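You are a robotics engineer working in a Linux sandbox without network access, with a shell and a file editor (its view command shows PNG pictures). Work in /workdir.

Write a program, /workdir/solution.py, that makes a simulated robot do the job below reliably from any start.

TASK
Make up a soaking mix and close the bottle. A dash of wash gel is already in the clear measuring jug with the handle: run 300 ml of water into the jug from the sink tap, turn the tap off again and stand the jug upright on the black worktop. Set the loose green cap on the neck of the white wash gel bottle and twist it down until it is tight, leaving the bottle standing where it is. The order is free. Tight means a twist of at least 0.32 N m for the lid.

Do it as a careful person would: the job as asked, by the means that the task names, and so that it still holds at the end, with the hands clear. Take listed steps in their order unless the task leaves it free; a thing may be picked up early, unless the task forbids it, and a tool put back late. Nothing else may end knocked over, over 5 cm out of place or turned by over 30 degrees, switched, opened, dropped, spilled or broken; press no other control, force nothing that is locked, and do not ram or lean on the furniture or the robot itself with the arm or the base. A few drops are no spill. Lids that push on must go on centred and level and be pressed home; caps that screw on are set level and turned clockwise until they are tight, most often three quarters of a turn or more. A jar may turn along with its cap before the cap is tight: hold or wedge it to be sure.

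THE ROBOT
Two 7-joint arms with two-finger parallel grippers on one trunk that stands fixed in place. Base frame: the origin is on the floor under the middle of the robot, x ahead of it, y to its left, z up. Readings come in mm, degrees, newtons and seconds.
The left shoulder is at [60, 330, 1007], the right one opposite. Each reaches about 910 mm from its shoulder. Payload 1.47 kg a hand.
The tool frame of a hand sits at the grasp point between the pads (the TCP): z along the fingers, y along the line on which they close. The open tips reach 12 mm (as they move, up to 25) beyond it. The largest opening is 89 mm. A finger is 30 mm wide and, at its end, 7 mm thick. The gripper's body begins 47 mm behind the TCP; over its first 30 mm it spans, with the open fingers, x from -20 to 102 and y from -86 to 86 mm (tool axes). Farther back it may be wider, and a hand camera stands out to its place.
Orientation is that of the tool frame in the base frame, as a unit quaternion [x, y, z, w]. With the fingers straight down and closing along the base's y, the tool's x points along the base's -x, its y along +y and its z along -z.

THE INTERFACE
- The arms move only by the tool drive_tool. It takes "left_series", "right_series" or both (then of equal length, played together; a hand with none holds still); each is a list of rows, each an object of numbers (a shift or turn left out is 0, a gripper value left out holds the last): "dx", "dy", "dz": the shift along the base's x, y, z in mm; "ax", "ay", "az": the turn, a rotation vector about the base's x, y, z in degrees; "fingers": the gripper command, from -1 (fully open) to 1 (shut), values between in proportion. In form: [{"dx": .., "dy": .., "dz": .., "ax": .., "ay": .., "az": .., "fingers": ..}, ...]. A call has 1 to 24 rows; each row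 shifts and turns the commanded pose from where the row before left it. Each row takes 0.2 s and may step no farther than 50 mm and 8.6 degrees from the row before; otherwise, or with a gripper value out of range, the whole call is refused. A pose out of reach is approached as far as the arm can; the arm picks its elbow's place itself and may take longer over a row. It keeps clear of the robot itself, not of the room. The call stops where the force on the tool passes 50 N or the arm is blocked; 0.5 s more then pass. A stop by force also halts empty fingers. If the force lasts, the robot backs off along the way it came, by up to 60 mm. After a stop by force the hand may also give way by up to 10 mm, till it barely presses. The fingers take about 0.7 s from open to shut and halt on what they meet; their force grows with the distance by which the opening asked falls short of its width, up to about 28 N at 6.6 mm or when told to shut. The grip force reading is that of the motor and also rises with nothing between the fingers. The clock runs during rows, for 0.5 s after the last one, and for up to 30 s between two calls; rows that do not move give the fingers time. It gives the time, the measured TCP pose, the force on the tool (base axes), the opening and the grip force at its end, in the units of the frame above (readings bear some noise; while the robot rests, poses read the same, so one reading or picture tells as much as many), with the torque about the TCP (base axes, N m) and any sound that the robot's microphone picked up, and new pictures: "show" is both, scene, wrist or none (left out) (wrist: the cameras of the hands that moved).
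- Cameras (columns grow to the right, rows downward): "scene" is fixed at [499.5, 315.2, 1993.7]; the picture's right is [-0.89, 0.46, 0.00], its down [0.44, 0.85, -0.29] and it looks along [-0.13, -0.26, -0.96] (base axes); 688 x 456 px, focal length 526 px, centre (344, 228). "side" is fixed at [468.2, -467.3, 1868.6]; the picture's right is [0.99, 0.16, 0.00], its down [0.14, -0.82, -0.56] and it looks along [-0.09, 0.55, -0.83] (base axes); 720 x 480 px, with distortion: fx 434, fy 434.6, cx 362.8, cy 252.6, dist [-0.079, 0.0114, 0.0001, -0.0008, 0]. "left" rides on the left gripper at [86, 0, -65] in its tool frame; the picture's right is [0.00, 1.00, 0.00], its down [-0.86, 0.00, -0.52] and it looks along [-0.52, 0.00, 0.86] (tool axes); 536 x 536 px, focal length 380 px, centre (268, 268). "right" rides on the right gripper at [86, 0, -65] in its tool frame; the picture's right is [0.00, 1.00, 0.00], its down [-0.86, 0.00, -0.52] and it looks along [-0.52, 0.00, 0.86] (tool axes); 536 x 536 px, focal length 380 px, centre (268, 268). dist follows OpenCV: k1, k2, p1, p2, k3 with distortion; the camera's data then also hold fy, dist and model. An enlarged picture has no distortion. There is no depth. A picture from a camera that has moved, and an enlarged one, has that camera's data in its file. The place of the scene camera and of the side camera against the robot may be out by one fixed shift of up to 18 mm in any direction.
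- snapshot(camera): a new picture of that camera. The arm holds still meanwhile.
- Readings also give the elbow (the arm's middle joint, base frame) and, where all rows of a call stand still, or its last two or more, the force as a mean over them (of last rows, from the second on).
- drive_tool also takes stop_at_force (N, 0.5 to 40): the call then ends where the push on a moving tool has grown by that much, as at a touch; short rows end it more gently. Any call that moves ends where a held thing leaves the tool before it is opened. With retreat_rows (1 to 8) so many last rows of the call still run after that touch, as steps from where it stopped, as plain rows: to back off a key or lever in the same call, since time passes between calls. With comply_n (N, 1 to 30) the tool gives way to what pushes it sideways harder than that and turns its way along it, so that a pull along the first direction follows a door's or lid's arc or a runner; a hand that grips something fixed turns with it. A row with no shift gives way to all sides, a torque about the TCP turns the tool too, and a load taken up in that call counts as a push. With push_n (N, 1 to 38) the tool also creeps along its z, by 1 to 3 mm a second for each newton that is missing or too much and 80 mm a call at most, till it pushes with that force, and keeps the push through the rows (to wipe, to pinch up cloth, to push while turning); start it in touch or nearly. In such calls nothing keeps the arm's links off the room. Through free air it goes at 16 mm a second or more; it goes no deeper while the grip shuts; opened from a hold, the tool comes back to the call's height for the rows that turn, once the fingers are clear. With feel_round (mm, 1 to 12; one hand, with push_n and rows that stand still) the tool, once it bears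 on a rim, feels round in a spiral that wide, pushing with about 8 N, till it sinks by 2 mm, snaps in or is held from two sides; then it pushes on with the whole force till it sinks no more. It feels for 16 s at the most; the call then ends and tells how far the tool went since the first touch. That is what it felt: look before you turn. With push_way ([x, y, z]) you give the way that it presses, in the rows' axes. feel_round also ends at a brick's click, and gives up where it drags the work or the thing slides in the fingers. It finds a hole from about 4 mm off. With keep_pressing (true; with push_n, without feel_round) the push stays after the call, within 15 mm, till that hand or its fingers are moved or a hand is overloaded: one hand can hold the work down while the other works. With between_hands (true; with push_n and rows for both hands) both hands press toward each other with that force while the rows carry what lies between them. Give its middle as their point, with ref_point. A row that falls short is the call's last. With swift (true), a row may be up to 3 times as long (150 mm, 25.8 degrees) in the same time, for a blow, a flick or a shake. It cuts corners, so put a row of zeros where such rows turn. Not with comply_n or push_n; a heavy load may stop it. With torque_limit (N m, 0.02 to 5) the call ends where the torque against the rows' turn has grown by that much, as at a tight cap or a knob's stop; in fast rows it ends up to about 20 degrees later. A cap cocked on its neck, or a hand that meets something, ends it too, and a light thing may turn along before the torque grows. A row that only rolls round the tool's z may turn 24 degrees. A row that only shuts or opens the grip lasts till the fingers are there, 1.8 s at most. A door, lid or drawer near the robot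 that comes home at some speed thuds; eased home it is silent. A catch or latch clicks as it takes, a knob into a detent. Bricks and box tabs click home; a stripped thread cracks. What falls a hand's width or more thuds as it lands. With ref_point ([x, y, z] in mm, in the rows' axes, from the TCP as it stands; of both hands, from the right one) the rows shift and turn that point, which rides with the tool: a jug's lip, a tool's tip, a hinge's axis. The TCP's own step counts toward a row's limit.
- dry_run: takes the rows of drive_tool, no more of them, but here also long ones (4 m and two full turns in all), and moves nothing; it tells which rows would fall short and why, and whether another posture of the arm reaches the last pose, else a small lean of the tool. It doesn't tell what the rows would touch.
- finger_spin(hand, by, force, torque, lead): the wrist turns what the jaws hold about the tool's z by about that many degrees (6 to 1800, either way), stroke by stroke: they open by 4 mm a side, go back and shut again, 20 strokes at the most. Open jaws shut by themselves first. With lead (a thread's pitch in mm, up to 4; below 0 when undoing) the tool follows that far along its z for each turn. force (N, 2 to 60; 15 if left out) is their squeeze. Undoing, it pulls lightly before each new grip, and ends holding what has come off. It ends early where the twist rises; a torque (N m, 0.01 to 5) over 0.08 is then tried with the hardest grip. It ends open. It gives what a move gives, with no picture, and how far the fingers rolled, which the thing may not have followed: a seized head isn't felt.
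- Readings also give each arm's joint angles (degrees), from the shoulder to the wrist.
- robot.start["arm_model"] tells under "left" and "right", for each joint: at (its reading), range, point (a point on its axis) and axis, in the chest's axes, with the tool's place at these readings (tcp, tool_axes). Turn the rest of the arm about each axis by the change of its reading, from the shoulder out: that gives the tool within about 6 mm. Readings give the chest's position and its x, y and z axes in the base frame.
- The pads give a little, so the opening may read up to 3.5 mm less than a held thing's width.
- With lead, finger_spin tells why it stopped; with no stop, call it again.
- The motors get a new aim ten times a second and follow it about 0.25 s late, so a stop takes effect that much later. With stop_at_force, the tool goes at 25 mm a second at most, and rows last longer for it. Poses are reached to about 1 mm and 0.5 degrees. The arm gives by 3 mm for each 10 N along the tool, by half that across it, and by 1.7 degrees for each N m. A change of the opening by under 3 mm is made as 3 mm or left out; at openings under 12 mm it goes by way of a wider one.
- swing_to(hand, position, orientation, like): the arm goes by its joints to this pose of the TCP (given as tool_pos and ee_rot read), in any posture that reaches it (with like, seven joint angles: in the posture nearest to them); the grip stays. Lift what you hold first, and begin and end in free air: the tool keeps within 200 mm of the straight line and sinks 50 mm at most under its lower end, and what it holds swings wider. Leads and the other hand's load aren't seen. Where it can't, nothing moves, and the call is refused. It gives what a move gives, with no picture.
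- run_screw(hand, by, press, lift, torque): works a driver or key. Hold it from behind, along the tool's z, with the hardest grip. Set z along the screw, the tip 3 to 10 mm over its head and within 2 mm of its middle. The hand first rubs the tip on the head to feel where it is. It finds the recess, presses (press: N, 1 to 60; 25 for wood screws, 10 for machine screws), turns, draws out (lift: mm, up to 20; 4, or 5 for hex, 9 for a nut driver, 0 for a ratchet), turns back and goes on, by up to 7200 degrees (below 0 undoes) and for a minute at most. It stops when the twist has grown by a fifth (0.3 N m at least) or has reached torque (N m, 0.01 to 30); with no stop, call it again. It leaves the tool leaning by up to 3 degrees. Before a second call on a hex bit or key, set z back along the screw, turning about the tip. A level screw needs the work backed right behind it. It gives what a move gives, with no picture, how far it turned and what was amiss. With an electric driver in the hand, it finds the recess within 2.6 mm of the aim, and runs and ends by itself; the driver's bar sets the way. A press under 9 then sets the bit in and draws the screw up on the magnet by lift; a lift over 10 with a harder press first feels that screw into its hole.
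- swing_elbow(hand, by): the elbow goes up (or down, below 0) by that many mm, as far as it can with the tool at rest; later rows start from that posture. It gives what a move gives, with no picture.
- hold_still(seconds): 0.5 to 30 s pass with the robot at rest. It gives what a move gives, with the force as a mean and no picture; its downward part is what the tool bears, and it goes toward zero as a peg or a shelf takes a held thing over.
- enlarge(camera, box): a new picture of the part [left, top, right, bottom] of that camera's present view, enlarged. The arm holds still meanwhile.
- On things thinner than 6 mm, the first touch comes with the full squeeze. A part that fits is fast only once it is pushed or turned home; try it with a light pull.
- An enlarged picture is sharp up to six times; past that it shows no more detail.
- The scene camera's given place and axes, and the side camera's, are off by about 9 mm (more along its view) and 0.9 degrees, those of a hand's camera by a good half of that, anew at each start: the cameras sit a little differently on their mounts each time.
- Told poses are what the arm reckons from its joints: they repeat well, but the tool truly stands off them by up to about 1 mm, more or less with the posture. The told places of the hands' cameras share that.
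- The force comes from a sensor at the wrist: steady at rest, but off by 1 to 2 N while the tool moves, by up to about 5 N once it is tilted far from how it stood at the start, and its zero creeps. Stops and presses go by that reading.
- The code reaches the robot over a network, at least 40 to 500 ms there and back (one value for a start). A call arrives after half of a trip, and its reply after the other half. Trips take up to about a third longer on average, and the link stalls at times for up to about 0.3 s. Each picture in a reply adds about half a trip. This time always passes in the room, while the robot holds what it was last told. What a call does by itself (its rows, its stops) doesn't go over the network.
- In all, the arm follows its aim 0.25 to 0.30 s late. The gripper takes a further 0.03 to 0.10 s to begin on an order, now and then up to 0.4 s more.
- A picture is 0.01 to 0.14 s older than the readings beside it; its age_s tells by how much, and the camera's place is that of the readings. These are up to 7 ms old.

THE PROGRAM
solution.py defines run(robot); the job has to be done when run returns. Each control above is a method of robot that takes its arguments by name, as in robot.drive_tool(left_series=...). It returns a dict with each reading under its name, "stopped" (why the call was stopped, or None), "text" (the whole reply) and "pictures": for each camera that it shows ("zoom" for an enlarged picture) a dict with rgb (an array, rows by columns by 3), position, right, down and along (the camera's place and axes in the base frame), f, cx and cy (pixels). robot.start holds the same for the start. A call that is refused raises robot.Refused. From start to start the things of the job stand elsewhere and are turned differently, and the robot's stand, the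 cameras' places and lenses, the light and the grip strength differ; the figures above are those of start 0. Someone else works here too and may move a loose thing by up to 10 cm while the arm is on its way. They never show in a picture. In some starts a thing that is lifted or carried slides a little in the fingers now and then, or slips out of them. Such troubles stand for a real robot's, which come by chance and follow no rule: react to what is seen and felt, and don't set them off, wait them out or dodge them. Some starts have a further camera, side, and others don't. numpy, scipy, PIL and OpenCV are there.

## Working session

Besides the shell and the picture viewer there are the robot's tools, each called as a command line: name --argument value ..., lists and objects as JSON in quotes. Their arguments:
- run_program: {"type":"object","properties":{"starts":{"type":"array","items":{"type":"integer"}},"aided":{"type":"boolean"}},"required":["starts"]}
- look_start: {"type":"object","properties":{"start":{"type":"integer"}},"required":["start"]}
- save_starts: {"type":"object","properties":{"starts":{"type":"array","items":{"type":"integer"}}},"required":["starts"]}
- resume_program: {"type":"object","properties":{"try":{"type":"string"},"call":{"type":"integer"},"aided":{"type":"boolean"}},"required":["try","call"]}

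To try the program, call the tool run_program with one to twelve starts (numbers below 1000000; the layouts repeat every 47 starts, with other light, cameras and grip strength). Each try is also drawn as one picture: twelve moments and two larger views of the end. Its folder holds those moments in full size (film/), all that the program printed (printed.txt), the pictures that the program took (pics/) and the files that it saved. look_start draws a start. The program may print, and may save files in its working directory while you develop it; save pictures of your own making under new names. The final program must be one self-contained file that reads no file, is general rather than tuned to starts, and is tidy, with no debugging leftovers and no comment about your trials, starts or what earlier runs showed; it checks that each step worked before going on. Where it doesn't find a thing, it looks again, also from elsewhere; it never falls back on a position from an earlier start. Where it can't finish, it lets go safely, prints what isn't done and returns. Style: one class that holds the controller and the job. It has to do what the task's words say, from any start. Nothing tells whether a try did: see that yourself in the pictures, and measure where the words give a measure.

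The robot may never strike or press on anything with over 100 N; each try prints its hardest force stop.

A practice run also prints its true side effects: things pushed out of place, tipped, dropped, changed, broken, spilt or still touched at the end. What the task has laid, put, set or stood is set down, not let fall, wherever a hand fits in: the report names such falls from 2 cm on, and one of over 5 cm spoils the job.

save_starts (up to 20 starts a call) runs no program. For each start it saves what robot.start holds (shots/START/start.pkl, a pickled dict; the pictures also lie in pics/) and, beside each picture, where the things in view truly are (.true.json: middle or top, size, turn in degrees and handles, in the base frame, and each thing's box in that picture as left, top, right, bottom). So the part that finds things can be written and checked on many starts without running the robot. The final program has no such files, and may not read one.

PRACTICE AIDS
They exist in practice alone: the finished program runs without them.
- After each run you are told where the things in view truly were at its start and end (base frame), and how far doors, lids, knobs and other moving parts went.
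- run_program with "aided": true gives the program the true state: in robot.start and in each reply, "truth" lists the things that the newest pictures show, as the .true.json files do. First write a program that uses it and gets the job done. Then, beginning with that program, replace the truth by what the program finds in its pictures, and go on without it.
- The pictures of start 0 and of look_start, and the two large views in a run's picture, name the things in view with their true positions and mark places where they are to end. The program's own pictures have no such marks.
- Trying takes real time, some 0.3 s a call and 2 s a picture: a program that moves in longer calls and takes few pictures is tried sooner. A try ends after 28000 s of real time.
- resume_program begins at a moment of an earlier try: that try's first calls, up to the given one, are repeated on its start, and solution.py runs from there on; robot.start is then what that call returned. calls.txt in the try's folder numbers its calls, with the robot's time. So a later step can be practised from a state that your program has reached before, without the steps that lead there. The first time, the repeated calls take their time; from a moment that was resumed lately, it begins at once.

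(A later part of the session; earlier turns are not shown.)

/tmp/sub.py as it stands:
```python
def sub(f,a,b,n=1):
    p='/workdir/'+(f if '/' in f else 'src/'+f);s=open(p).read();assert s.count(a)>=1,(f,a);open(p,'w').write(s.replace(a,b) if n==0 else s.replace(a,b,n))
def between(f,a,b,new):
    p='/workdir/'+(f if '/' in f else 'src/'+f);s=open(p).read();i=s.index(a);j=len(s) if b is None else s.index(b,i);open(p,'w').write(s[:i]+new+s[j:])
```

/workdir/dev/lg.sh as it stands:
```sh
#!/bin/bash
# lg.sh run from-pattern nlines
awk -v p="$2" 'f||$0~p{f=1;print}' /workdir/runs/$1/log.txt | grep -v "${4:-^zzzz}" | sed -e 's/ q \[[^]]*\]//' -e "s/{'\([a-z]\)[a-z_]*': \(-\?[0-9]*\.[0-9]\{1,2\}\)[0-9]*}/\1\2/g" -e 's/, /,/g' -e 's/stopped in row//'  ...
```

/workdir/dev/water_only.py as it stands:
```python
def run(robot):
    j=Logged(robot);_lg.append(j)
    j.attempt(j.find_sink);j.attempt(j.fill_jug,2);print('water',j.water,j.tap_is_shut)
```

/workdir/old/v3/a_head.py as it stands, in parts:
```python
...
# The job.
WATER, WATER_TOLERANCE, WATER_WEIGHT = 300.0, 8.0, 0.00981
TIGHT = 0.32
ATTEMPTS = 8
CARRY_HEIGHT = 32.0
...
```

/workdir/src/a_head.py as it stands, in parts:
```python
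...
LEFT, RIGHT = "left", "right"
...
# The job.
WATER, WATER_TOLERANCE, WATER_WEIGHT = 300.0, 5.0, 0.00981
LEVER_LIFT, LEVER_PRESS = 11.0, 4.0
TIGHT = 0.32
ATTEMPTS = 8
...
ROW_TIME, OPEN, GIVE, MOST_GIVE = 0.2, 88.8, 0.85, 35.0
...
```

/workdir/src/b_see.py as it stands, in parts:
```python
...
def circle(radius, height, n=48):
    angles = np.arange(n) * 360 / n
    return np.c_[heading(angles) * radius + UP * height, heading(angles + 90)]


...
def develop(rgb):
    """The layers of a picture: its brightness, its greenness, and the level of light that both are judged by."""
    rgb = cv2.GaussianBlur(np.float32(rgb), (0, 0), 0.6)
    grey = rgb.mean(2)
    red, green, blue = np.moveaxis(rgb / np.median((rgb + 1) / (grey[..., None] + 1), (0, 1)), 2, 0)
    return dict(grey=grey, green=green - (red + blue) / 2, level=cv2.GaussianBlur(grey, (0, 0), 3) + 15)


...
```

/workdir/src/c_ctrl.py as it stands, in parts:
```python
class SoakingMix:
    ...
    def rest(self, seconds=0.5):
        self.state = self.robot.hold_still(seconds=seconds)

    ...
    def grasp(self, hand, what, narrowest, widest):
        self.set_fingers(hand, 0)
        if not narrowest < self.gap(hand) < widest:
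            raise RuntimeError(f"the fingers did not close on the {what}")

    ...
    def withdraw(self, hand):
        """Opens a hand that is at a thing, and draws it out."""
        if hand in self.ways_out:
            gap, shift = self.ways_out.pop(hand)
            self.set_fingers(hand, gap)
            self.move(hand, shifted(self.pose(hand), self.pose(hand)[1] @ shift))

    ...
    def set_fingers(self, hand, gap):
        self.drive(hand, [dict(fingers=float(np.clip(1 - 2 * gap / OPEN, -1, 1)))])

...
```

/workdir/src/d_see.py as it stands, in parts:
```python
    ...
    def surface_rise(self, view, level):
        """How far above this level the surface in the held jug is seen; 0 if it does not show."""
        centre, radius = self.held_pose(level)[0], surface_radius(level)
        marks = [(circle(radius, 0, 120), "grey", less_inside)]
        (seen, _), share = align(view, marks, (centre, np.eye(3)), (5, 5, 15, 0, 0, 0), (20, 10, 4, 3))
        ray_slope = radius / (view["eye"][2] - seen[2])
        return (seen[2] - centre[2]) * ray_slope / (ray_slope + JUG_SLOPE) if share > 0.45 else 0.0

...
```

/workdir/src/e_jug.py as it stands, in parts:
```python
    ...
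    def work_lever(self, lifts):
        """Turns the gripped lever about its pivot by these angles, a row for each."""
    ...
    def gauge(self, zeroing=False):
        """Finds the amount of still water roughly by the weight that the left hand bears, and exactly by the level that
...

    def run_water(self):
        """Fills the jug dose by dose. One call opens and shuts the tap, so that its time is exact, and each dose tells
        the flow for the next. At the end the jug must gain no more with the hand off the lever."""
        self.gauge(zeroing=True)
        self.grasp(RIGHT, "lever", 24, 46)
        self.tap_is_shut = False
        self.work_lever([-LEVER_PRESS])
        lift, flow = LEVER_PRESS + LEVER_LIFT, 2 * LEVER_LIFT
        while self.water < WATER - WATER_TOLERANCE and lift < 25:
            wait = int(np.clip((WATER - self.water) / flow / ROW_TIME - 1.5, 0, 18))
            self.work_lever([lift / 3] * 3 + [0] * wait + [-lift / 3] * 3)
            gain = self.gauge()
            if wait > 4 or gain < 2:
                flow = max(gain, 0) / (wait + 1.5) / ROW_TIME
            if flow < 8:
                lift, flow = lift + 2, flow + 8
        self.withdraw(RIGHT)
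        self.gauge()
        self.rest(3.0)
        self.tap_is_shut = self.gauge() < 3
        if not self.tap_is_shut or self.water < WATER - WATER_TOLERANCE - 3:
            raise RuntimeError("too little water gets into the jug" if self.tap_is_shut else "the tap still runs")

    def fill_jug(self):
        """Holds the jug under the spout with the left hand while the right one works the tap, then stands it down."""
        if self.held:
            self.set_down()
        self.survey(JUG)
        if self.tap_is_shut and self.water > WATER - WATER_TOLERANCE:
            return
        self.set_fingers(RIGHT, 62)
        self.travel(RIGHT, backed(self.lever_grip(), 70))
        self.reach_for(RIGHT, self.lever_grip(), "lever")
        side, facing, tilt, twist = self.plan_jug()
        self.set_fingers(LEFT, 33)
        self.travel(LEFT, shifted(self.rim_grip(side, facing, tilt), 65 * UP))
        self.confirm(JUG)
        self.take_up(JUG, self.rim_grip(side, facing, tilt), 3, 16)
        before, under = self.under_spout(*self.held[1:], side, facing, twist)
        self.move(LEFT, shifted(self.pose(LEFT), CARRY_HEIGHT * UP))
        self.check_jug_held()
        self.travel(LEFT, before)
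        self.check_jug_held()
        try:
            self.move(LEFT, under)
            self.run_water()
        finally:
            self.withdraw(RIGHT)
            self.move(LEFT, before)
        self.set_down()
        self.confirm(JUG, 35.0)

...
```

```bash
cd /workdir && grep -n "PIC\|jug_slide\|align\|fingers': 1.0" runs/029_start48/log.txt | sed -e "s/, ('\(wash\|sink\|lid\)[^)]*)//g" | cut -c1-150 | grep -v "PIC [0-7] " | head -70
```

```text
8:     align [-1.  -2.6 -6.6] 0.82
24:     align [ 3.6  3.5 -8.7] 0.78
43:   PIC 8 [('measuring ju', [577.0, 69.0, 985.0], -10.0, 0)]
48:  55.2 l n=1  {'fingers': 1.0} [518.1, 41.7, 1040.5] F [0.1, -0.7, 0.3] T [0.11, 0.01, 0.08] g 8.4 28.2 q [40, -11, -8, 133, 21, 19, -36]  
50:>> jug_slide
51:   PIC 9 [('measuring ju', [582.0, 65.0, 1012.0], -12.0, 4)]
52:     align [ 1.3 -0.4 -2.3] 0.27
53:<< jug_slide 2.6398426304776867 cpu 0.0 water 0.0
55:>> jug_slide
56:   PIC 10 [('measuring ju', [519.0, -171.0, 1013.0], -12.0, 5)]
57:     align [ 1.9 -0.6 -3.8] 0.26
58:<< jug_slide 4.250684779942497 cpu 0.0 water 0.0
61:   PIC 11 [('measuring ju', [591.0, -254.0, 1012.0], -12.0, 5)]
62:     align [ 9.2 -7.  -6.2] 0.68
64:  67.9 r n=1  {'fingers': 1.0} [727.0, -288.3, 1009.5] F [-0.7, 1.3, 2.4] T [-0.22, 0.12, -0.05] g 33.7 28.8 q [7, 26, -22, 97, 84, 65, -39]  
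67:   PIC 12 [('measuring ju', [591.0, -253.0, 1013.0], -12.0, 4)]
68:     align [ 8.3 -7.4  6.5] 0.71
71:   PIC 13 [('measuring ju', [591.0, -253.0, 1012.0], -12.0, 4)]
72:     align [ 8.  -6.6 -1.2] 0.71
75:   PIC 14 [('measuring ju', [591.0, -253.0, 1012.0], -12.0, 4)]
76:     align [ 7.4 -6.5 -1.3] 0.66
79:   PIC 15 [('measuring ju', [591.0, -253.0, 1012.0], -12.0, 4)]
80:     align [ 6.8 -6.3 -1. ] 0.70
83:   PIC 16 [('measuring ju', [591.0, -253.0, 1011.0], -11.0, 4)]
84:     align [ 6.2 -6.1  2.1] 0.65
87:   PIC 17 [('measuring ju', [591.0, -253.0, 1011.0], -11.0, 4)]
88:     align [ 6.  -5.8 -0.3] 0.59
92:   PIC 18 [('measuring ju', [591.0, -254.0, 1011.0], -11.0, 4)]
93:     align [ 6.2 -5.5 -1.6] 0.73
95:   PIC 19 [('measuring ju', [591.0, -254.0, 1011.0], -11.0, 4)]
96:     align [ 6.1 -5.6  0. ] 0.74
112:   PIC 20 [('measuring ju', [606.0, 127.0, 985.0], 12.0, 0)]
114:   PIC 21 [('measuring ju', [606.0, 127.0, 985.0], 12.0, 0)]
116:   PIC 22 [('measuring ju', [606.0, 127.0, 985.0], 12.0, 0)]
118:   PIC 23 [('measuring ju', [606.0, 127.0, 985.0], 12.0, 0)]
142:   PIC 24 [('measuring ju', [606.0, 127.0, 985.0], 12.0, 0)]
147: 166.6 l n=1  {'fingers': 1.0} [547.8, 91.3, 1039.9] F [0.7, 0.3, 0.7] T [0.17, 0.12, 0.07] g 8.8 28.1 q [58, -12, -33, 132, 19, 22, -42]  
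149:>> jug_slide
150:   PIC 25 [('measuring ju', [607.0, 124.0, 1017.0], 10.0, 0)]
151:     align [ 0.9 -1.   1. ] 0.32
152:<< jug_slide 1.7056623907341493 cpu 0.0 water 284.6
154:>> jug_slide
155:   PIC 26 [('measuring ju', [515.0, -161.0, 1011.0], 10.0, 1)]
156:     align [ 1.9 -0.9 -5.4] 0.23
157:<< jug_slide 5.834325038605881 cpu 0.0 water 284.6
160:   PIC 27 [('measuring ju', [587.0, -242.0, 1012.0], 11.0, 1)]
161:     align [ 1.2 -0.5 -5.1] 0.80
163: 179.0 r n=1  {'fingers': 1.0} [727.2, -289.1, 1009.9] F [0.1, 1.9, 2.4] T [-0.2, 0.15, -0.09] g 33.7 27.5 q [5, 25, -20, 97, 83, 64, -39]  
166:   PIC 28 [('measuring ju', [587.0, -242.0, 1012.0], 11.0, 1)]
167:     align [ 1.  -1.5  3.3] 0.68
171:   PIC 29 [('measuring ju', [587.0, -242.0, 1011.0], 11.0, 1)]
172:     align [ 1.1 -0.9  2.6] 0.82
174:   PIC 30 [('measuring ju', [587.0, -242.0, 1011.0], 11.0, 1)]
175:     align [ 1.1 -0.7 -0. ] 0.82
```

```bash
cd /workdir && cat > /tmp/ed.py <<'E'
exec(open('/tmp/sub.py').read())
between('e_jug.py','    def run_water','    def fill_jug','''    def water_is_done(self):
        return self.tap_is_shut and self.water > WATER - WATER_TOLERANCE

    def run_water(self):
        """Fills the jug dose by dose. One call opens and shuts the tap, so that its time is exact, and each dose tells
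        the flow for the next. At the end the jug must gain no more with the hand off the lever."""
        self.gauge(zeroing=True)
        self.grasp(RIGHT, "lever", 24, 46)
        self.tap_is_shut = False
        self.work_lever([-LEVER_PRESS])
        lift, flow = LEVER_PRESS + LEVER_LIFT, 2 * LEVER_LIFT
        while self.water < WATER - WATER_TOLERANCE / 2 and lift < 25:
            wait = int(np.clip((WATER - self.water) / flow / ROW_TIME - 1.2, 0, 18))
            self.work_lever([lift / 3] * 3 + [0] * wait + [-lift / 3] * 3)
            self.rest(FOAM_TIME)
            gain = self.gauge()
            if wait > 8 or gain < 2:
                flow = max(gain, 0) / (wait + 1.5) / ROW_TIME
            if flow < 8:
                lift, flow = lift + 2, flow + 8
        self.withdraw(RIGHT)
        self.tap_is_shut = self.gauge() < 3
        if not self.water_is_done():
            raise RuntimeError("too little water gets into the jug" if self.tap_is_shut else "the tap still runs")

''')
sub('e_jug.py','''        if self.tap_is_shut and self.water > WATER - WATER_TOLERANCE:
            return
        self.set_fingers(RIGHT, 62)''','''        if self.water_is_done():
            return
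        self.set_fingers(RIGHT, 62)''')
sub('e_jug.py','''        self.withdraw(RIGHT)
        self.tap_is_shut = self.gauge() < 3''','''        self.withdraw(RIGHT)
        self.rest(FOAM_TIME)
        self.tap_is_shut = self.gauge() < 3''')
sub('a_head.py','WATER, WATER_TOLERANCE, WATER_WEIGHT = 300.0, 5.0, 0.00981\nLEVER_LIFT, LEVER_PRESS = 11.0, 4.0\n','WATER, WATER_TOLERANCE, WATER_WEIGHT = 300.0, 8.0, 0.00981\nLEVER_LIFT, LEVER_PRESS, FOAM_TIME = 11.0, 4.0, 4.0\n')
sub('b_see.py','''    """The layers of a picture: its brightness, its greenness, and the level of light that both are judged by."""''','''    """The layers of a picture: its brightness, red part and greenness, and the level of light they are judged by."""''')
sub('b_see.py','return dict(grey=grey, green=','return dict(grey=grey, red=red, green=')
sub('d_see.py','marks = [(circle(radius, 0, 120), "grey", less_inside)]','marks = [(circle(radius, 0, 120), "red", less_inside)]')
E
python3 /tmp/ed.py && ./mk.sh dev/log.py dev/water_only.py
```

```text
(no output)
```

run_program --starts '[50,55,52,60]' --aided true

```text
start 50: the program ran to its end; ended at 203 s after 98 calls; force stops 0; side effects: none; picture: runs/030_start50/film.png
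truly, at the start (base frame, mm): measuring jug middle [508.0, 117.0, 985.0], turned 59.0 degrees; black worktop top [580.0, 700.0, 920.0], turned -90.0 degrees; wash gel bottle middle [625.0, 461.0, 1019.0], turned 72.0 degrees
truly, at the end (base frame, mm): measuring jug middle [639.0, 201.0, 985.0], turned 95.0 degrees; black worktop top [580.0, 700.0, 920.0], turned -90.0 degrees; wash gel bottle middle [625.0, 461.0, 1019.0], turned 72.0 degrees; sink tap middle [724.0, -233.0, 997.0], turned to -0.0 degrees (shut 0.0, open 50.0); laundry soap bar middle [755.0, -335.0, 969.0], turned -95.0 degrees; soap dish middle [755.0, -325.0, 935.0], turned -98.0 degrees; dosing cup middle [816.0, 250.0, 955.0], turned -90.0 degrees; lid middle [520.0, 400.0, 928.0], turned -90.0 degrees
truly, parts that move: sink tap turns from 0 (shut) to 50 (open) degrees: -0 at the start, -0 to 0.1 on the way, -0 at the end
water 299.30044595991205 True

start 55: the program ran to its end; ended at 140 s after 80 calls; force stops 0; side effects: none; picture: runs/030_start55/film.png
truly, at the start (base frame, mm): measuring jug middle [448.0, 74.0, 985.0], turned 98.0 degrees; wash gel bottle middle [580.0, 55.0, 1019.0], turned -131.0 degrees; lid middle [570.0, 350.0, 928.0], turned -90.0 degrees; dosing cup middle [686.0, 200.0, 955.0], turned -90.0 degrees
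truly, at the end (base frame, mm): measuring jug middle [444.0, 192.0, 985.0], turned 126.0 degrees; black worktop top [630.0, 650.0, 920.0], turned -90.0 degrees; wash gel bottle middle [580.0, 55.0, 1019.0], turned -131.0 degrees; sink tap middle [774.0, -283.0, 997.0], turned to 0.0 degrees (shut 0.0, open 50.0); laundry soap bar middle [805.0, -385.0, 969.0], turned -95.0 degrees; soap dish middle [805.0, -375.0, 935.0], turned -98.0 degrees; dosing cup middle [686.0, 200.0, 955.0], turned -90.0 degrees; lid middle [570.0, 350.0, 928.0], turned -90.0 degrees
truly, parts that move: sink tap turns from 0 (shut) to 50 (open) degrees: -0 at the start, -0 to 0.5 on the way, 0 at the end
water 299.5409493636343 True

start 52: the program ran to its end; ended at 141 s after 80 calls; force stops 0; side effects: none; picture: runs/030_start52/film.png
truly, at the start (base frame, mm): measuring jug middle [494.0, 7.0, 985.0], turned -65.0 degrees; wash gel bottle middle [520.0, 167.0, 1019.0], turned -59.0 degrees; dosing cup middle [621.0, 150.0, 955.0], turned -90.0 degrees; lid middle [570.0, 300.0, 928.0], turned -90.0 degrees; tumble dryer power key middle [354.0, 123.0, 808.0], slid to -0.0 (shut 0.0, open 3.0)
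truly, at the end (base frame, mm): measuring jug middle [794.0, 76.0, 985.0], turned -18.0 degrees; black worktop top [630.0, 600.0, 920.0], turned -90.0 degrees; wash gel bottle middle [520.0, 167.0, 1019.0], turned -59.0 degrees; sink tap middle [774.0, -333.0, 997.0], turned to -0.0 degrees (shut 0.0, open 50.0); laundry soap bar middle [805.0, -435.0, 969.0], turned -95.0 degrees; soap dish middle [805.0, -425.0, 935.0], turned -98.0 degrees; dosing cup middle [621.0, 150.0, 955.0], turned -90.0 degrees; lid middle [570.0, 300.0, 928.0], turned -90.0 degrees
truly, parts that move: tumble dryer power key slides from 0 (shut) to 3 (open) mm: -0 at the start, -0 to -0 on the way, -0 at the end; sink tap turns from 0 (shut) to 50 (open) degrees: -0 at the start, -0 to 0.5 on the way, -0 at the end
water 304.5211904636899 True

start 60: the program ran to its end; ended at 151 s after 80 calls; force stops 0; side effects: none; picture: runs/030_start60/film.png
truly, at the start (base frame, mm): measuring jug middle [393.0, 68.0, 985.0], turned 90.0 degrees; black worktop top [630.0, 650.0, 920.0], turned -90.0 degrees; wash gel bottle middle [472.0, 211.0, 1019.0], turned -148.0 degrees
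truly, at the end (base frame, mm): measuring jug middle [765.0, 150.0, 985.0], turned 124.0 degrees; black worktop top [630.0, 650.0, 920.0], turned -90.0 degrees; wash gel bottle middle [472.0, 211.0, 1019.0], turned -148.0 degrees; sink tap middle [774.0, -283.0, 997.0], turned to -0.0 degrees (shut 0.0, open 50.0); laundry soap bar middle [805.0, -385.0, 969.0], turned -95.0 degrees; soap dish middle [805.0, -375.0, 935.0], turned -98.0 degrees; dosing cup middle [618.0, 200.0, 955.0], turned -90.0 degrees; lid middle [570.0, 350.0, 928.0], turned -90.0 degrees
truly, parts that move: sink tap turns from 0 (shut) to 50 (open) degrees: -0 at the start, -0 to 0.1 on the way, -0 at the end
water 300.0878618263911 True
```

```bash
cd /workdir; for s in 50 55 52 60; do echo == $s; awk '/>> run_water/,/(<<|!!) run_water/' runs/030_start$s/log.txt | grep -v PIC | sed -e 's/ q \[[^]]*\]//' -e 's/T \[[^]]*\]//' | cut -c1-130 | awk '/align/{a=$0;next}{print $0, a;a=""}' | sed 's/  */ /g'; done
```

```text
== 50
>> run_water 
 gauge 0.0 gain 0.0 tare 117.2 bias -1.0 align [ 0.8 -0.2 -1.3] 0.64
 102.6 r n=1 {'fingers': 1.0} [670.8, -236.0, 1008.3] F [-2.2, 0.1, 3.1] g 33.3 27.9 
 103.7 r n=1 [669.9, -235.7, 1006.8] F [-3.4, 1.3, 8.7] g 33.3 27.5 
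 109.3 r n=24 [669.4, -235.5, 1006.9] F [-6.3, 1.2, 9.6] g 33.3 27.7 
 gauge 51.7 gain 51.7 tare 104.3 bias -1.0 align [ 0.7 -0.4 2.6] 0.70
 121.8 r n=24 [669.2, -235.2, 1006.7] F [-6.8, 1.4, 9.4] g 33.3 27.4 
 gauge 109.8 gain 58.1 tare 106.3 bias -1.0 align [ 0.8 -0.4 -0.4] 0.70
 134.2 r n=24 [668.9, -234.8, 1006.4] F [-5.4, 2.0, 8.5] g 32.9 27.6 
 gauge 170.1 gain 60.3 tare 103.1 bias -1.0 align [ 0.7 -0.6 0.6] 0.70
 146.7 r n=24 [668.9, -234.5, 1006.3] F [-6.8, 2.1, 7.9] g 32.9 28.2 
 gauge 231.1 gain 61.0 tare 106.3 bias -1.0 align [ 0.7 -0.8 -0.6] 0.68
 159.2 r n=24 [669.0, -234.3, 1006.0] F [-7.8, 1.9, 9.1] g 32.9 28.3 
 gauge 291.0 gain 59.9 tare 107.6 bias -1.0 align [ 0.7 -0.9 -0.2] 0.68
 168.3 r n=7 [668.9, -234.0, 1006.0] F [-5.4, 2.8, 8.6] g 32.9 28.0 
 gauge 299.5 gain 8.5 tare 106.2 bias -1.0 align [ 0.6 -1. 0.2] 0.67
 177.2 r n=1 {'fingers': -0.400900900900901} [668.8, -234.1, 1005.8] F [-2.1, -0.8, 1.2] g 62.2 0.0 
 179.1 r n=5 [634.3, -291.1, 1033.1] F [-2.3, -0.7, 0.9] g 62.2 0.1 
 gauge 299.3 gain -0.2 tare 114.6 bias -1.0 align [ 0.7 -0.9 -1.4] 0.69
<< run_water None cpu 0.5 water 299.3 
== 55
>> run_water 
 gauge 0.0 gain 0.0 tare 18.3 bias 0.0 align [ 1.6 -0.7 0. ] 0.82
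 62.5 r n=1 {'fingers': 1.0} [723.7, -284.4, 1008.1] F [1.5, 2.9, 0.7] g 33.3 28.1 
 63.3 r n=1 [722.7, -284.3, 1006.6] F [-0.5, 3.2, 5.7] g 33.7 27.8 
 68.6 r n=24 [722.2, -283.8, 1006.3] F [-1.8, 3.8, 4.8] g 33.3 28.0 
 gauge 63.1 gain 63.1 tare 24.6 bias 0.0 align [ 1.7 -0.6 -1.2] 0.83
 79.8 r n=24 [722.3, -283.3, 1005.8] F [-3.8, 4.4, 5.9] g 33.3 27.8 
 gauge 134.2 gain 71.1 tare 19.7 bias 0.0 align [ 1.4 -0.9 0.9] 0.83
 90.9 r n=24 [722.0, -282.9, 1005.7] F [-2.5, 4.4, 6.0] g 33.3 27.2 
 gauge 203.8 gain 69.6 tare 21.5 bias 0.0 align [ 1.4 -1. -0.3] 0.81
 102.0 r n=24 [721.7, -282.5, 1005.8] F [-3.5, 4.4, 5.4] g 33.3 28.1 
 gauge 274.5 gain 70.7 tare 19.1 bias 0.0 align [ 1.2 -1.2 0.4] 0.79
 110.5 r n=11 [721.9, -282.3, 1005.7] F [-2.5, 5.4, 4.1] g 33.3 27.3 
 gauge 299.3 gain 24.8 tare 27.9 bias 0.0 align [ 1.3 -1.1 -1.5] 0.78
 117.7 r n=1 {'fingers': -0.3941441441441442} [721.9, -282.3, 1005.5] F [1.8, 2.6, 0.3] g 62.6 0.0 
 119.3 r n=5 [684.4, -335.8, 1032.6] F [1.7, 2.6, 0.4] g 62.6 0.1 
 gauge 299.5 gain 0.2 tare 25.6 bias 0.0 align [ 1.2 -1.2 0.4] 0.79
<< run_water None cpu 0.4 water 299.5 
== 52
>> run_water 
 gauge 0.0 gain 0.0 tare 135.6 bias -0.7 align [ 1.1 -2.4 -0.9] 0.84
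 64.7 r n=1 {'fingers': 1.0} [717.5, -333.8, 1007.4] F [-0.4, -1.4, -1.0] g 31.9 27.2 
 65.7 r n=1 [716.8, -333.4, 1006.0] F [-1.8, -0.6, 4.0] g 31.9 26.3 
 71.2 r n=24 [715.9, -333.0, 1005.5] F [-4.2, 0.5, 4.1] g 31.9 26.8 
 gauge 66.6 gain 66.6 tare 133.2 bias -0.7 align [ 1.1 -2.5 0.5] 0.84
 82.6 r n=24 [715.4, -332.6, 1005.4] F [-6.4, 0.2, 3.2] g 31.6 26.7 
 gauge 143.2 gain 76.6 tare 143.3 bias -0.7 align [ 1.1 -2.5 -1.9] 0.84
 94.1 r n=24 [715.2, -332.3, 1005.3] F [-6.5, 0.7, 3.7] g 31.6 26.8 
 gauge 219.0 gain 75.8 tare 138.8 bias -0.7 align [ 0.8 -2.7 0.8] 0.86
 105.6 r n=24 [715.3, -332.0, 1005.2] F [-6.9, 0.0, 4.2] g 31.6 27.3 
 gauge 295.7 gain 76.7 tare 142.6 bias -0.7 align [ 0.7 -2.7 -0.7] 0.82
 113.4 r n=6 [715.0, -331.8, 1005.2] F [-6.7, 1.3, 4.5] g 31.6 26.8 
 gauge 304.5 gain 8.8 tare 162.4 bias -0.7 align [ 0.8 -2.6 -3.4] 0.84
 120.9 r n=1 {'fingers': -0.3941441441441442} [715.1, -331.8, 1005.1] F [-0.3, -0.7, 0.2] g 61.9 0.1 
 122.6 r n=5 [678.5, -386.1, 1031.3] F [-0.5, -0.6, -0.6] g 61.9 0.0 
 gauge 304.5 gain 0.1 tare 167.4 bias -0.7 align [ 0.7 -2.7 -0.9] 0.84
<< run_water None cpu 0.3 water 304.5 
== 60
>> run_water 
 gauge 0.0 gain 0.0 tare 105.0 bias -0.1 align [ 1.2 -1.2 -0.1] 0.85
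 69.1 r n=1 {'fingers': 1.0} [725.8, -285.8, 1008.9] F [-3.6, 2.1, 0.9] g 34.0 27.7 
 70.0 r n=1 [724.9, -285.3, 1007.5] F [-2.7, 3.0, 4.8] g 34.4 27.6 
 75.5 r n=24 [723.4, -284.8, 1007.2] F [-8.2, 2.8, 5.7] g 34.0 27.9 
 gauge 60.5 gain 60.5 tare 110.8 bias -0.1 align [ 1.3 -1. -1.2] 0.84
 87.2 r n=24 [723.0, -284.5, 1007.0] F [-7.1, 3.0, 5.4] g 33.6 27.6 
 gauge 132.2 gain 71.8 tare 134.8 bias -0.1 align [ 1.4 -0.9 -4.6] 0.85
 98.9 r n=24 [723.0, -284.3, 1006.9] F [-7.9, 3.0, 5.4] g 33.6 27.9 
 gauge 205.6 gain 73.4 tare 119.6 bias -0.1 align [ 1.2 -1.3 2.8] 0.82
 110.6 r n=24 [723.0, -284.1, 1006.7] F [-11.1, 4.3, 6.0] g 33.6 27.9 
 gauge 278.4 gain 72.8 tare 110.0 bias -0.1 align [ 1.3 -1.5 1.7] 0.82
 119.4 r n=10 [723.1, -283.8, 1006.5] F [-7.1, 3.9, 6.0] g 33.6 28.0 
 gauge 300.0 gain 21.6 tare 111.8 bias -0.1 align [ 1.4 -1.4 -0.3] 0.84
 127.3 r n=1 {'fingers': -0.3941441441441442} [723.1, -283.5, 1006.3] F [-3.3, 1.1, -1.8] g 61.9 0.0 
 129.1 r n=5 [686.7, -338.4, 1031.2] F [-3.2, 1.0, -1.5] g 61.9 0.0 
 gauge 300.1 gain 0.1 tare 106.6 bias -0.1 align [ 1.3 -1.5 0.9] 0.82
<< run_water None cpu 0.4 water 300.1 
```

```bash
cd /workdir && dev/lg.sh 028_start66 '>> close_bottle' 140 'locate\|settled' | cut -c1-200 | sed -e "s/('measuring ju'[^)]*)//" -e "s/('wash gel bot'[^)]*)//"
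```

```text
>> close_bottle
>> survey
 162.6 l n=1 [386.2,382.5,1318.1] F [0.4,1.2,-1.0] T [-0.16,-0.03,-0.12] g 30.4 0.0 
 PIC 41 [,,('sink tap',[724.0,-333.0,997.0],0.0,None),('lid',[520.0,300.0,928.0],
 166.3 l n=5 [550.5,392.0,1285.9] F [0.2,1.4,-1.0] T [-0.17,-0.07,-0.15] g 30.4 0.1 
 PIC 42 [,,('lid',[520.0,300.0,928.0],-90.0,0),('sink tap',[724.0,-333.0,997.0],0
 170.6 l n=8 [553.9,138.3,1286.3] F [-0.4,0.7,-0.6] T [-0.12,-0.1,-0.07] g 30.4 0.1 
 PIC 43 [,,('sink tap',[724.0,-333.0,997.0],0.0,None),('lid',[520.0,300.0,928.0],
 174.3 l n=5 [389.0,116.9,1316.0] F [-0.1,0.5,-0.7] T [-0.1,-0.09,-0.06] g 30.4 0.0 
 PIC 44 [,,('sink tap',[724.0,-333.0,997.0],0.0,None),('lid',[520.0,300.0,928.0],
<< survey {'tap': [738.8,-276.2,0.2],'bottle': [490.8,143.8,0.0],'cup': [620.6,150.2,0.0],'cap': [519.9,299.7,0.0],'jug': [737.5,322.2,174.0]} cpu 0.6 water 296.3
>> take_cap
>> plan_cap
<< plan_cap (-3.7757349990689044,0) cpu 0.1 water 296.3
 178.0 l n=1 f-0.30 [388.4,117.9,1317.0] F [-0.4,0.7,-0.6] T [-0.13,-0.12,-0.06] g 57.7 0.2 
 181.5 l n=14 [519.4,298.3,1006.4] F [-0.2,-0.3,0.2] T [0.04,-0.04,-0.01] g 57.7 0.0 
 PIC 45 [,,('lid',[520.0,300.0,928.0],-90.0,0),('sink tap',[724.0,-333.0,997.0],0
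 186.2 l n=13 s6.0 [520.8,301.4,946.4] F [-0.3,0.0,0.3] T [-0.01,-0.04,0.01] g 57.7 0.0 
 187.9 l n=1 f1.0 [520.9,301.5,946.6] F [-0.2,0.1,0.2] T [-0.02,-0.04,0.01] g 37.4 27.5 
 189.6 l n=5 [520.0,301.1,1007.3] F [-0.2,-0.1,0.0] T [0.01,-0.04,-0.01] g 37.4 27.7 
<< take_cap None cpu 0.2 water 296.3
>> set_cap_on
 192.4 l n=11 [464.1,196.5,1199.9] F [-0.1,-0.4,0.3] T [0.06,-0.01,0.0] g 0.0 22.3 STOP 10 the held thing left the tool; the commanded pose is now the measured one
 195.0 l n=10 [519.9,301.3,1008.0] F [-0.2,-0.3,0.5] T [0.04,-0.04,0.01] g 0.0 22.4 
!! set_cap_on RuntimeError('the left hand did not arrive: 10 the held thing left the tool; the commanded pose is now the measured one')
!! close_bottle RuntimeError('the left hand did not arrive: 10 the held thing left the tool; the commanded pose is now the measured one')
>> close_bottle
>> survey
 198.1 l n=12 [386.1,382.2,1316.4] F [0.3,1.2,-1.2] T [-0.14,-0.08,-0.13] g 0.0 22.9 
 PIC 46 []
 201.8 l n=5 [549.6,392.3,1287.2] F [0.2,1.7,-1.0] T [-0.2,-0.07,-0.17] g 0.0 22.3 
 PIC 47 []
 205.6 l n=8 [553.9,137.0,1285.6] F [0.1,1.0,-0.5] T [-0.15,-0.05,-0.1] g 0.0 22.2 
 PIC 48 []
 209.3 l n=5 [390.1,117.8,1316.1] F [-0.6,0.7,-0.8] T [-0.12,-0.14,-0.04] g 0.0 22.5 
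 PIC 49 [,,('sink tap',[724.0,-333.0,997.0],0.0,None)]
<< survey {'tap': [738.8,-276.2,0.2],'bottle': [490.7,144.0,0.0],'cup': [620.9,149.4,0.0],'jug': [737.6,322.3,174.0]} cpu 0.6 water 296.3
>> set_cap_on
 212.9 l n=6 [443.7,163.2,1178.0] F [0.2,-0.5,0.2] T [0.05,0.01,-0.01] g 0.0 22.1 
!! set_cap_on RuntimeError('the cap has slipped from the fingers')
!! close_bottle RuntimeError('the cap has slipped from the fingers')
>> close_bottle
>> survey
 215.5 l n=9 [386.3,383.6,1316.5] F [0.0,1.3,-0.7] T [-0.16,-0.07,-0.14] g 0.0 22.6 
 PIC 50 []
 219.2 l n=5 [549.7,392.0,1287.8] F [0.4,1.5,-1.2] T [-0.18,-0.07,-0.17] g 0.0 22.5 
 PIC 51 []
 222.8 l n=8 [553.1,137.8,1285.6] F [-0.3,1.3,-0.3] T [-0.18,-0.08,-0.12] g 0.0 23.2 
 PIC 52 []
 226.5 l n=5 [390.4,117.9,1316.1] F [-0.5,0.9,-0.7] T [-0.16,-0.13,-0.07] g 0.0 22.7 
 PIC 53 [,,('sink tap',[724.0,-333.0,997.0],0.0,None)]
<< survey {'tap': [738.8,-276.2,0.2],'bottle': [490.9,144.4,0.0],'cup': [621.0,149.9,0.0],'cap': [513.0,336.3,0.0],'jug': [737.9,322.1,174.0]} cpu 0.6 water 296.3
>> take_cap
>> plan_cap
<< plan_cap (15.783279174030625,0) cpu 0.1 water 296.3
 230.5 l n=1 f-0.30 [389.2,117.4,1316.1] F [-0.3,0.8,-0.6] T [-0.13,-0.09,-0.07] g 58.1 0.0 
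 233.5 l n=12 [512.7,336.4,1007.5] F [0.2,-0.4,0.6] T [0.05,0.02,0.01] g 58.1 0.2 
 PIC 54 []
 238.1 l n=13 s6.0 [512.0,336.9,945.9] F [0.1,0.0,0.3] T [0.01,-0.01,0.0] g 58.1 0.0 
 238.9 l n=1 [511.4,338.0,945.8] F [-0.1,0.1,0.0] T [-0.01,-0.02,0.0] g 58.1 0.0 
 240.1 l n=1 f1.0 [511.6,337.6,945.8] F [-0.2,0.0,0.2] T [-0.02,-0.05,0.0] g 37.4 27.9 
 241.6 l n=4 [511.8,337.5,1005.5] F [-0.3,0.0,-0.2] T [0.0,-0.06,0.01] g 37.4 27.6 
<< take_cap None cpu 0.2 water 296.3
>> set_cap_on
 244.7 l n=12 [444.9,164.7,1176.5] F [0.0,0.5,0.1] T [-0.06,-0.01,0.0] g 37.4 27.3 
 PIC 55 [,,('lid',[445.0,164.0,1159.0],11.0,180),('sink tap',[724.0,-333.0,997.0]
>> cap_in_hand
 align [-0.3 -0.3 -0.1] 0.71
<< cap_in_hand [ 0.35115487 0.0959958 25.88813783] cpu 0.0 water 296.3
 249.8 l n=10 s3.0 [491.0,144.8,1148.6] F [0.1,-0.2,0.2] T [0.04,-0.02,0.01] g 37.4 28.4 
>> feel_for_neck
 250.7 l n=1 [490.4,145.9,1147.7] F [-0.2,-0.2,0.2] T [0.02,-0.04,0.0] g 37.4 28.0 
 252.5 l n=20 s2.0 [490.8,145.6,1143.8] F [0.3,0.2,0.7] T [0.01,0.02,0.01] g 37.4 28.3 STOP 6 the force on the tool changed by as much as was asked; the commanded pose no
 253.4 l n=1 [490.7,145.7,1147.7] F [0.1,0.0,0.1] T [-0.01,-0.01,0.0] g 37.4 28.0 
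 254.3 l n=1 [489.8,145.2,1147.8] F [0.0,-0.1,0.1] T [0.02,-0.01,0.0] g 37.4 27.9 
 255.2 l n=1 [489.9,145.2,1147.7] F [0.0,0.1,0.1] T [-0.01,-0.02,-0.01] g 37.4 28.2 
 256.0 l n=1 [489.5,146.1,1147.7] F [0.0,0.0,-0.1] T [0.01,-0.03,0.01] g 37.4 27.9 
 256.8 l n=1 [489.4,145.7,1147.9] F [0.0,0.0,0.0] T [0.01,-0.01,0.01] g 37.4 27.7 
 258.9 l n=20 s2.0 [489.5,145.7,1143.9] F [0.1,0.1,0.2] T [-0.01,-0.01,0.01] g 37.4 27.8 STOP 7 the force on the tool changed by as much as was asked; the commanded pose 
 259.7 l n=1 [489.6,145.8,1147.6] F [0.0,-0.1,-0.1] T [0.0,-0.02,0.01] g 37.4 27.6 
 260.5 l n=1 [489.9,144.7,1147.7] F [0.2,0.0,0.2] T [0.0,0.01,0.0] g 37.4 27.6 
 261.3 l n=1 [489.9,144.8,1147.7] F [0.1,-0.1,0.3] T [0.01,0.0,0.0] g 37.4 27.8 
 262.3 l n=1 [491.4,144.3,1148.0] F [0.4,-0.1,-0.1] T [0.0,0.05,0.0] g 37.4 27.7 
 264.2 l n=20 s2.0 [491.1,144.2,1143.7] F [-0.2,0.0,0.5] T [-0.02,-0.04,0.0] g 37.4 28.0 STOP 6 the force on the tool changed by as much as was asked; the commanded pose 
 265.0 l n=1 [491.0,144.2,1148.2] F [0.1,-0.1,-0.1] T [0.02,-0.01,0.0] g 37.4 27.9 
 265.9 l n=1 [490.3,143.7,1148.2] F [-0.1,0.2,-0.1] T [-0.02,-0.03,-0.01] g 37.4 28.6 
 266.7 l n=1 [489.7,144.9,1146.9] F [0.0,0.0,0.2] T [0.01,-0.01,-0.01] g 37.4 27.7 
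 267.5 l n=1 [489.8,144.7,1148.1] F [0.0,-0.1,0.2] T [0.01,-0.02,0.0] g 37.4 27.5 
 269.5 l n=20 s2.0 [489.8,144.8,1143.7] F [0.1,-0.2,0.5] T [0.05,-0.01,0.0] g 37.4 28.1 STOP 6 the force on the tool changed by as much as was asked; the commanded pose n
 270.3 l n=1 [489.8,145.0,1148.0] F [0.1,0.1,0.2] T [-0.02,-0.01,0.01] g 37.4 28.7 
 271.1 l n=1 [491.0,144.1,1147.8] F [0.2,-0.3,0.3] T [0.03,0.02,0.01] g 37.4 27.9 
 271.9 l n=1 [492.1,144.9,1147.3] F [-0.1,-0.2,0.1] T [0.02,-0.02,0.0] g 37.4 27.9 
 272.8 l n=1 [492.1,145.0,1147.4] F [0.1,-0.2,0.3] T [0.03,0.01,0.0] g 37.4 28.4 
 274.8 l n=20 s2.0 [492.3,144.7,1143.8] F [0.0,0.0,0.2] T [0.0,-0.03,0.01] g 37.4 27.9 STOP 7 the force on the tool changed by as much as was asked; the commanded pose no
 275.7 l n=1 [492.4,144.7,1147.7] F [0.2,0.1,-0.1] T [-0.02,0.02,0.0] g 37.4 28.0 
 276.5 l n=1 [488.9,147.0,1147.4] F [0.3,0.0,0.1] T [-0.01,0.02,0.0] g 37.4 27.6 
 277.3 l n=1 [488.9,146.7,1147.6] F [0.1,-0.1,0.0] T [0.01,-0.01,0.0] g 37.4 27.9 
 279.3 l n=20 s2.0 [488.8,146.3,1143.8] F [-0.1,-0.4,0.2] T [0.07,-0.02,0.01] g 37.4 28.4 STOP 7 the force on the tool changed by as much as was asked; the commanded pose
 280.2 l n=1 [489.0,146.5,1147.7] F [-0.1,-0.1,0.7] T [-0.02,-0.02,-0.01] g 37.4 27.8 
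 281.1 l n=1 [489.5,146.6,1147.7] F [-0.1,-0.2,0.1] T [0.01,-0.04,0.0] g 37.4 28.2 
 281.9 l n=1 [489.7,146.8,1147.8] F [0.0,0.0,0.1] T [-0.01,-0.03,0.01] g 37.4 28.0 
 282.7 l n=1 [490.8,146.1,1148.1] F [-0.1,-0.3,0.2] T [0.03,-0.03,0.0] g 37.4 28.2 
 283.6 l n=1 [490.8,146.3,1148.0] F [0.0,-0.1,0.2] T [-0.01,-0.01,-0.01] g 37.4 27.9 
 285.5 l n=20 s2.0 [490.7,146.8,1143.7] F [0.0,0.0,0.4] T [0.0,-0.02,0.0] g 37.4 28.1 STOP 7 the force on the tool changed by as much as was asked; the commanded pose now
 286.4 l n=1 [490.7,146.6,1147.8] F [0.0,0.0,0.1] T [-0.01,-0.02,0.01] g 37.4 28.0 
 287.2 l n=1 [488.8,145.7,1148.0] F [0.3,0.1,0.1] T [-0.01,0.04,0.01] g 37.4 28.2 
 288.0 l n=1 [488.8,145.3,1148.2] F [0.1,0.1,0.1] T [-0.02,0.0,0.02] g 37.4 28.1 
 288.9 l n=1 [488.7,145.3,1148.2] F [0.1,0.0,0.0] T [-0.01,0.01,0.02] g 37.4 27.5 
 289.7 l n=1 [487.9,144.9,1147.3] F [0.0,0.1,0.0] T [-0.03,-0.01,0.01] g 37.4 27.9 
 290.6 l n=1 [487.7,144.1,1147.6] F [-0.2,0.0,-0.2] T [0.01,-0.04,0.01] g 37.4 27.8 
 292.5 l n=20 s2.0 [488.1,144.7,1143.9] F [0.2,0.1,0.5] T [0.02,0.0,0.02] g 37.4 27.8 STOP 7 the force on the tool changed by as much as was asked; the commanded pose now
 293.3 l n=1 [488.4,144.4,1148.2] F [-0.1,0.1,0.0] T [-0.01,-0.03,-0.01] g 37.4 27.9 
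 294.1 l n=1 [491.4,146.2,1146.9] F [-0.2,-0.1,0.3] T [0.01,-0.04,0.0] g 37.4 27.9 
 295.0 l n=1 [491.2,146.0,1148.2] F [0.0,-0.1,0.2] T [0.0,-0.01,0.0] g 37.4 28.0 
 295.8 l n=1 [492.8,145.5,1148.1] F [0.0,-0.4,0.3] T [0.06,0.0,0.0] g 37.4 27.6 
 296.6 l n=1 [492.2,146.4,1147.9] F [-0.3,-0.3,0.2] T [0.04,-0.05,0.0] g 37.4 27.9 
 298.4 l n=20 s2.0 [491.8,145.7,1143.8] F [0.1,0.1,0.3] T [-0.01,-0.02,0.0] g 37.4 27.4 STOP 6 the force on the tool changed by as much as was asked; the commanded pose n
 299.3 l n=1 [492.1,146.9,1147.8] F [-0.1,-0.3,0.2] T [0.03,-0.04,0.01] g 37.4 27.5 
 300.1 l n=1 [490.1,143.3,1147.8] F [0.0,0.1,0.1] T [-0.02,-0.01,0.0] g 37.4 28.0 
 301.9 l n=20 s2.0 [490.1,143.7,1143.8] F [-0.1,-0.3,0.8] T [0.01,-0.03,-0.01] g 37.4 28.6 STOP 6 the force on the tool changed by as much as was asked; the commanded pos
 302.8 l n=1 [490.2,143.3,1147.7] F [0.0,0.0,0.0] T [-0.01,-0.01,-0.01] g 37.4 27.8 
 303.6 l n=1 [489.0,146.9,1147.8] F [0.0,-0.1,0.3] T [0.02,0.0,0.02] g 37.4 28.1 
 305.6 l n=20 s2.0 [488.9,146.8,1143.9] F [0.0,0.1,0.5] T [0.0,-0.03,0.0] g 37.4 27.5 STOP 7 the force on the tool changed by as much as was asked; the commanded pose now
 306.6 l n=1 [489.1,146.8,1147.7] F [0.0,-0.1,-0.1] T [0.01,-0.01,0.01] g 37.4 28.1 
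 307.4 l n=1 [488.2,146.5,1147.7] F [0.0,-0.1,-0.1] T [0.01,0.0,0.0] g 37.4 27.7 
 308.2 l n=1 [488.3,146.5,1147.6] F [-0.2,-0.2,0.0] T [0.02,-0.03,0.0] g 37.4 28.3 
 309.1 l n=1 [487.2,145.8,1147.7] F [0.2,-0.1,-0.1] T [0.02,0.02,0.0] g 37.4 27.7 
 311.0 l n=20 s2.0 [487.5,145.8,1144.0] F [-0.2,0.1,0.7] T [0.0,-0.04,0.0] g 37.4 27.7 STOP 6 the force on the tool changed by as much as was asked; the commanded pose no
 311.8 l n=1 [487.5,146.0,1148.1] F [-0.1,-0.1,-0.3] T [0.01,-0.02,-0.01] g 37.4 27.9 
<< feel_for_neck -0.11067443145907419 cpu 0.2 water 296.3
 313.5 l n=5 [490.5,145.3,1172.3] F [0.3,-0.1,0.7] T [0.01,0.05,-0.01] g 37.4 28.2 
>> set_down
>> plan_stand
<< plan_stand (array([476.97482309,322.96128203,-16.7214675 ]),(array([476.5320705 ,322.67639153,94 cpu 0.0 water 296.3
 316.6 l n=12 [477.1,322.3,978.0] F [0.0,0.1,0.2] T [-0.02,0.0,0.0] g 36.3 28.1 
 321.0 l n=24 s3.0 [477.1,322.6,946.6] F [-0.2,-0.3,0.5] T [0.01,-0.02,0.0] g 36.3 28.1 STOP 19 the force on the tool changed by as much as was asked; the commanded pose 
 322.0 l n=1 f-0.33 [477.1,322.6,946.5] F [0.1,-0.3,0.2] T [0.04,-0.01,0.01] g 60.1 0.2 
 323.6 l n=5 [476.8,322.8,1011.5] F [0.2,-0.1,0.0] T [0.01,0.01,-0.01] g 60.1 0.0 
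<< set_down None cpu 0.1 water 296.3
!! set_cap_on RuntimeError('the cap does not go over the neck')
```

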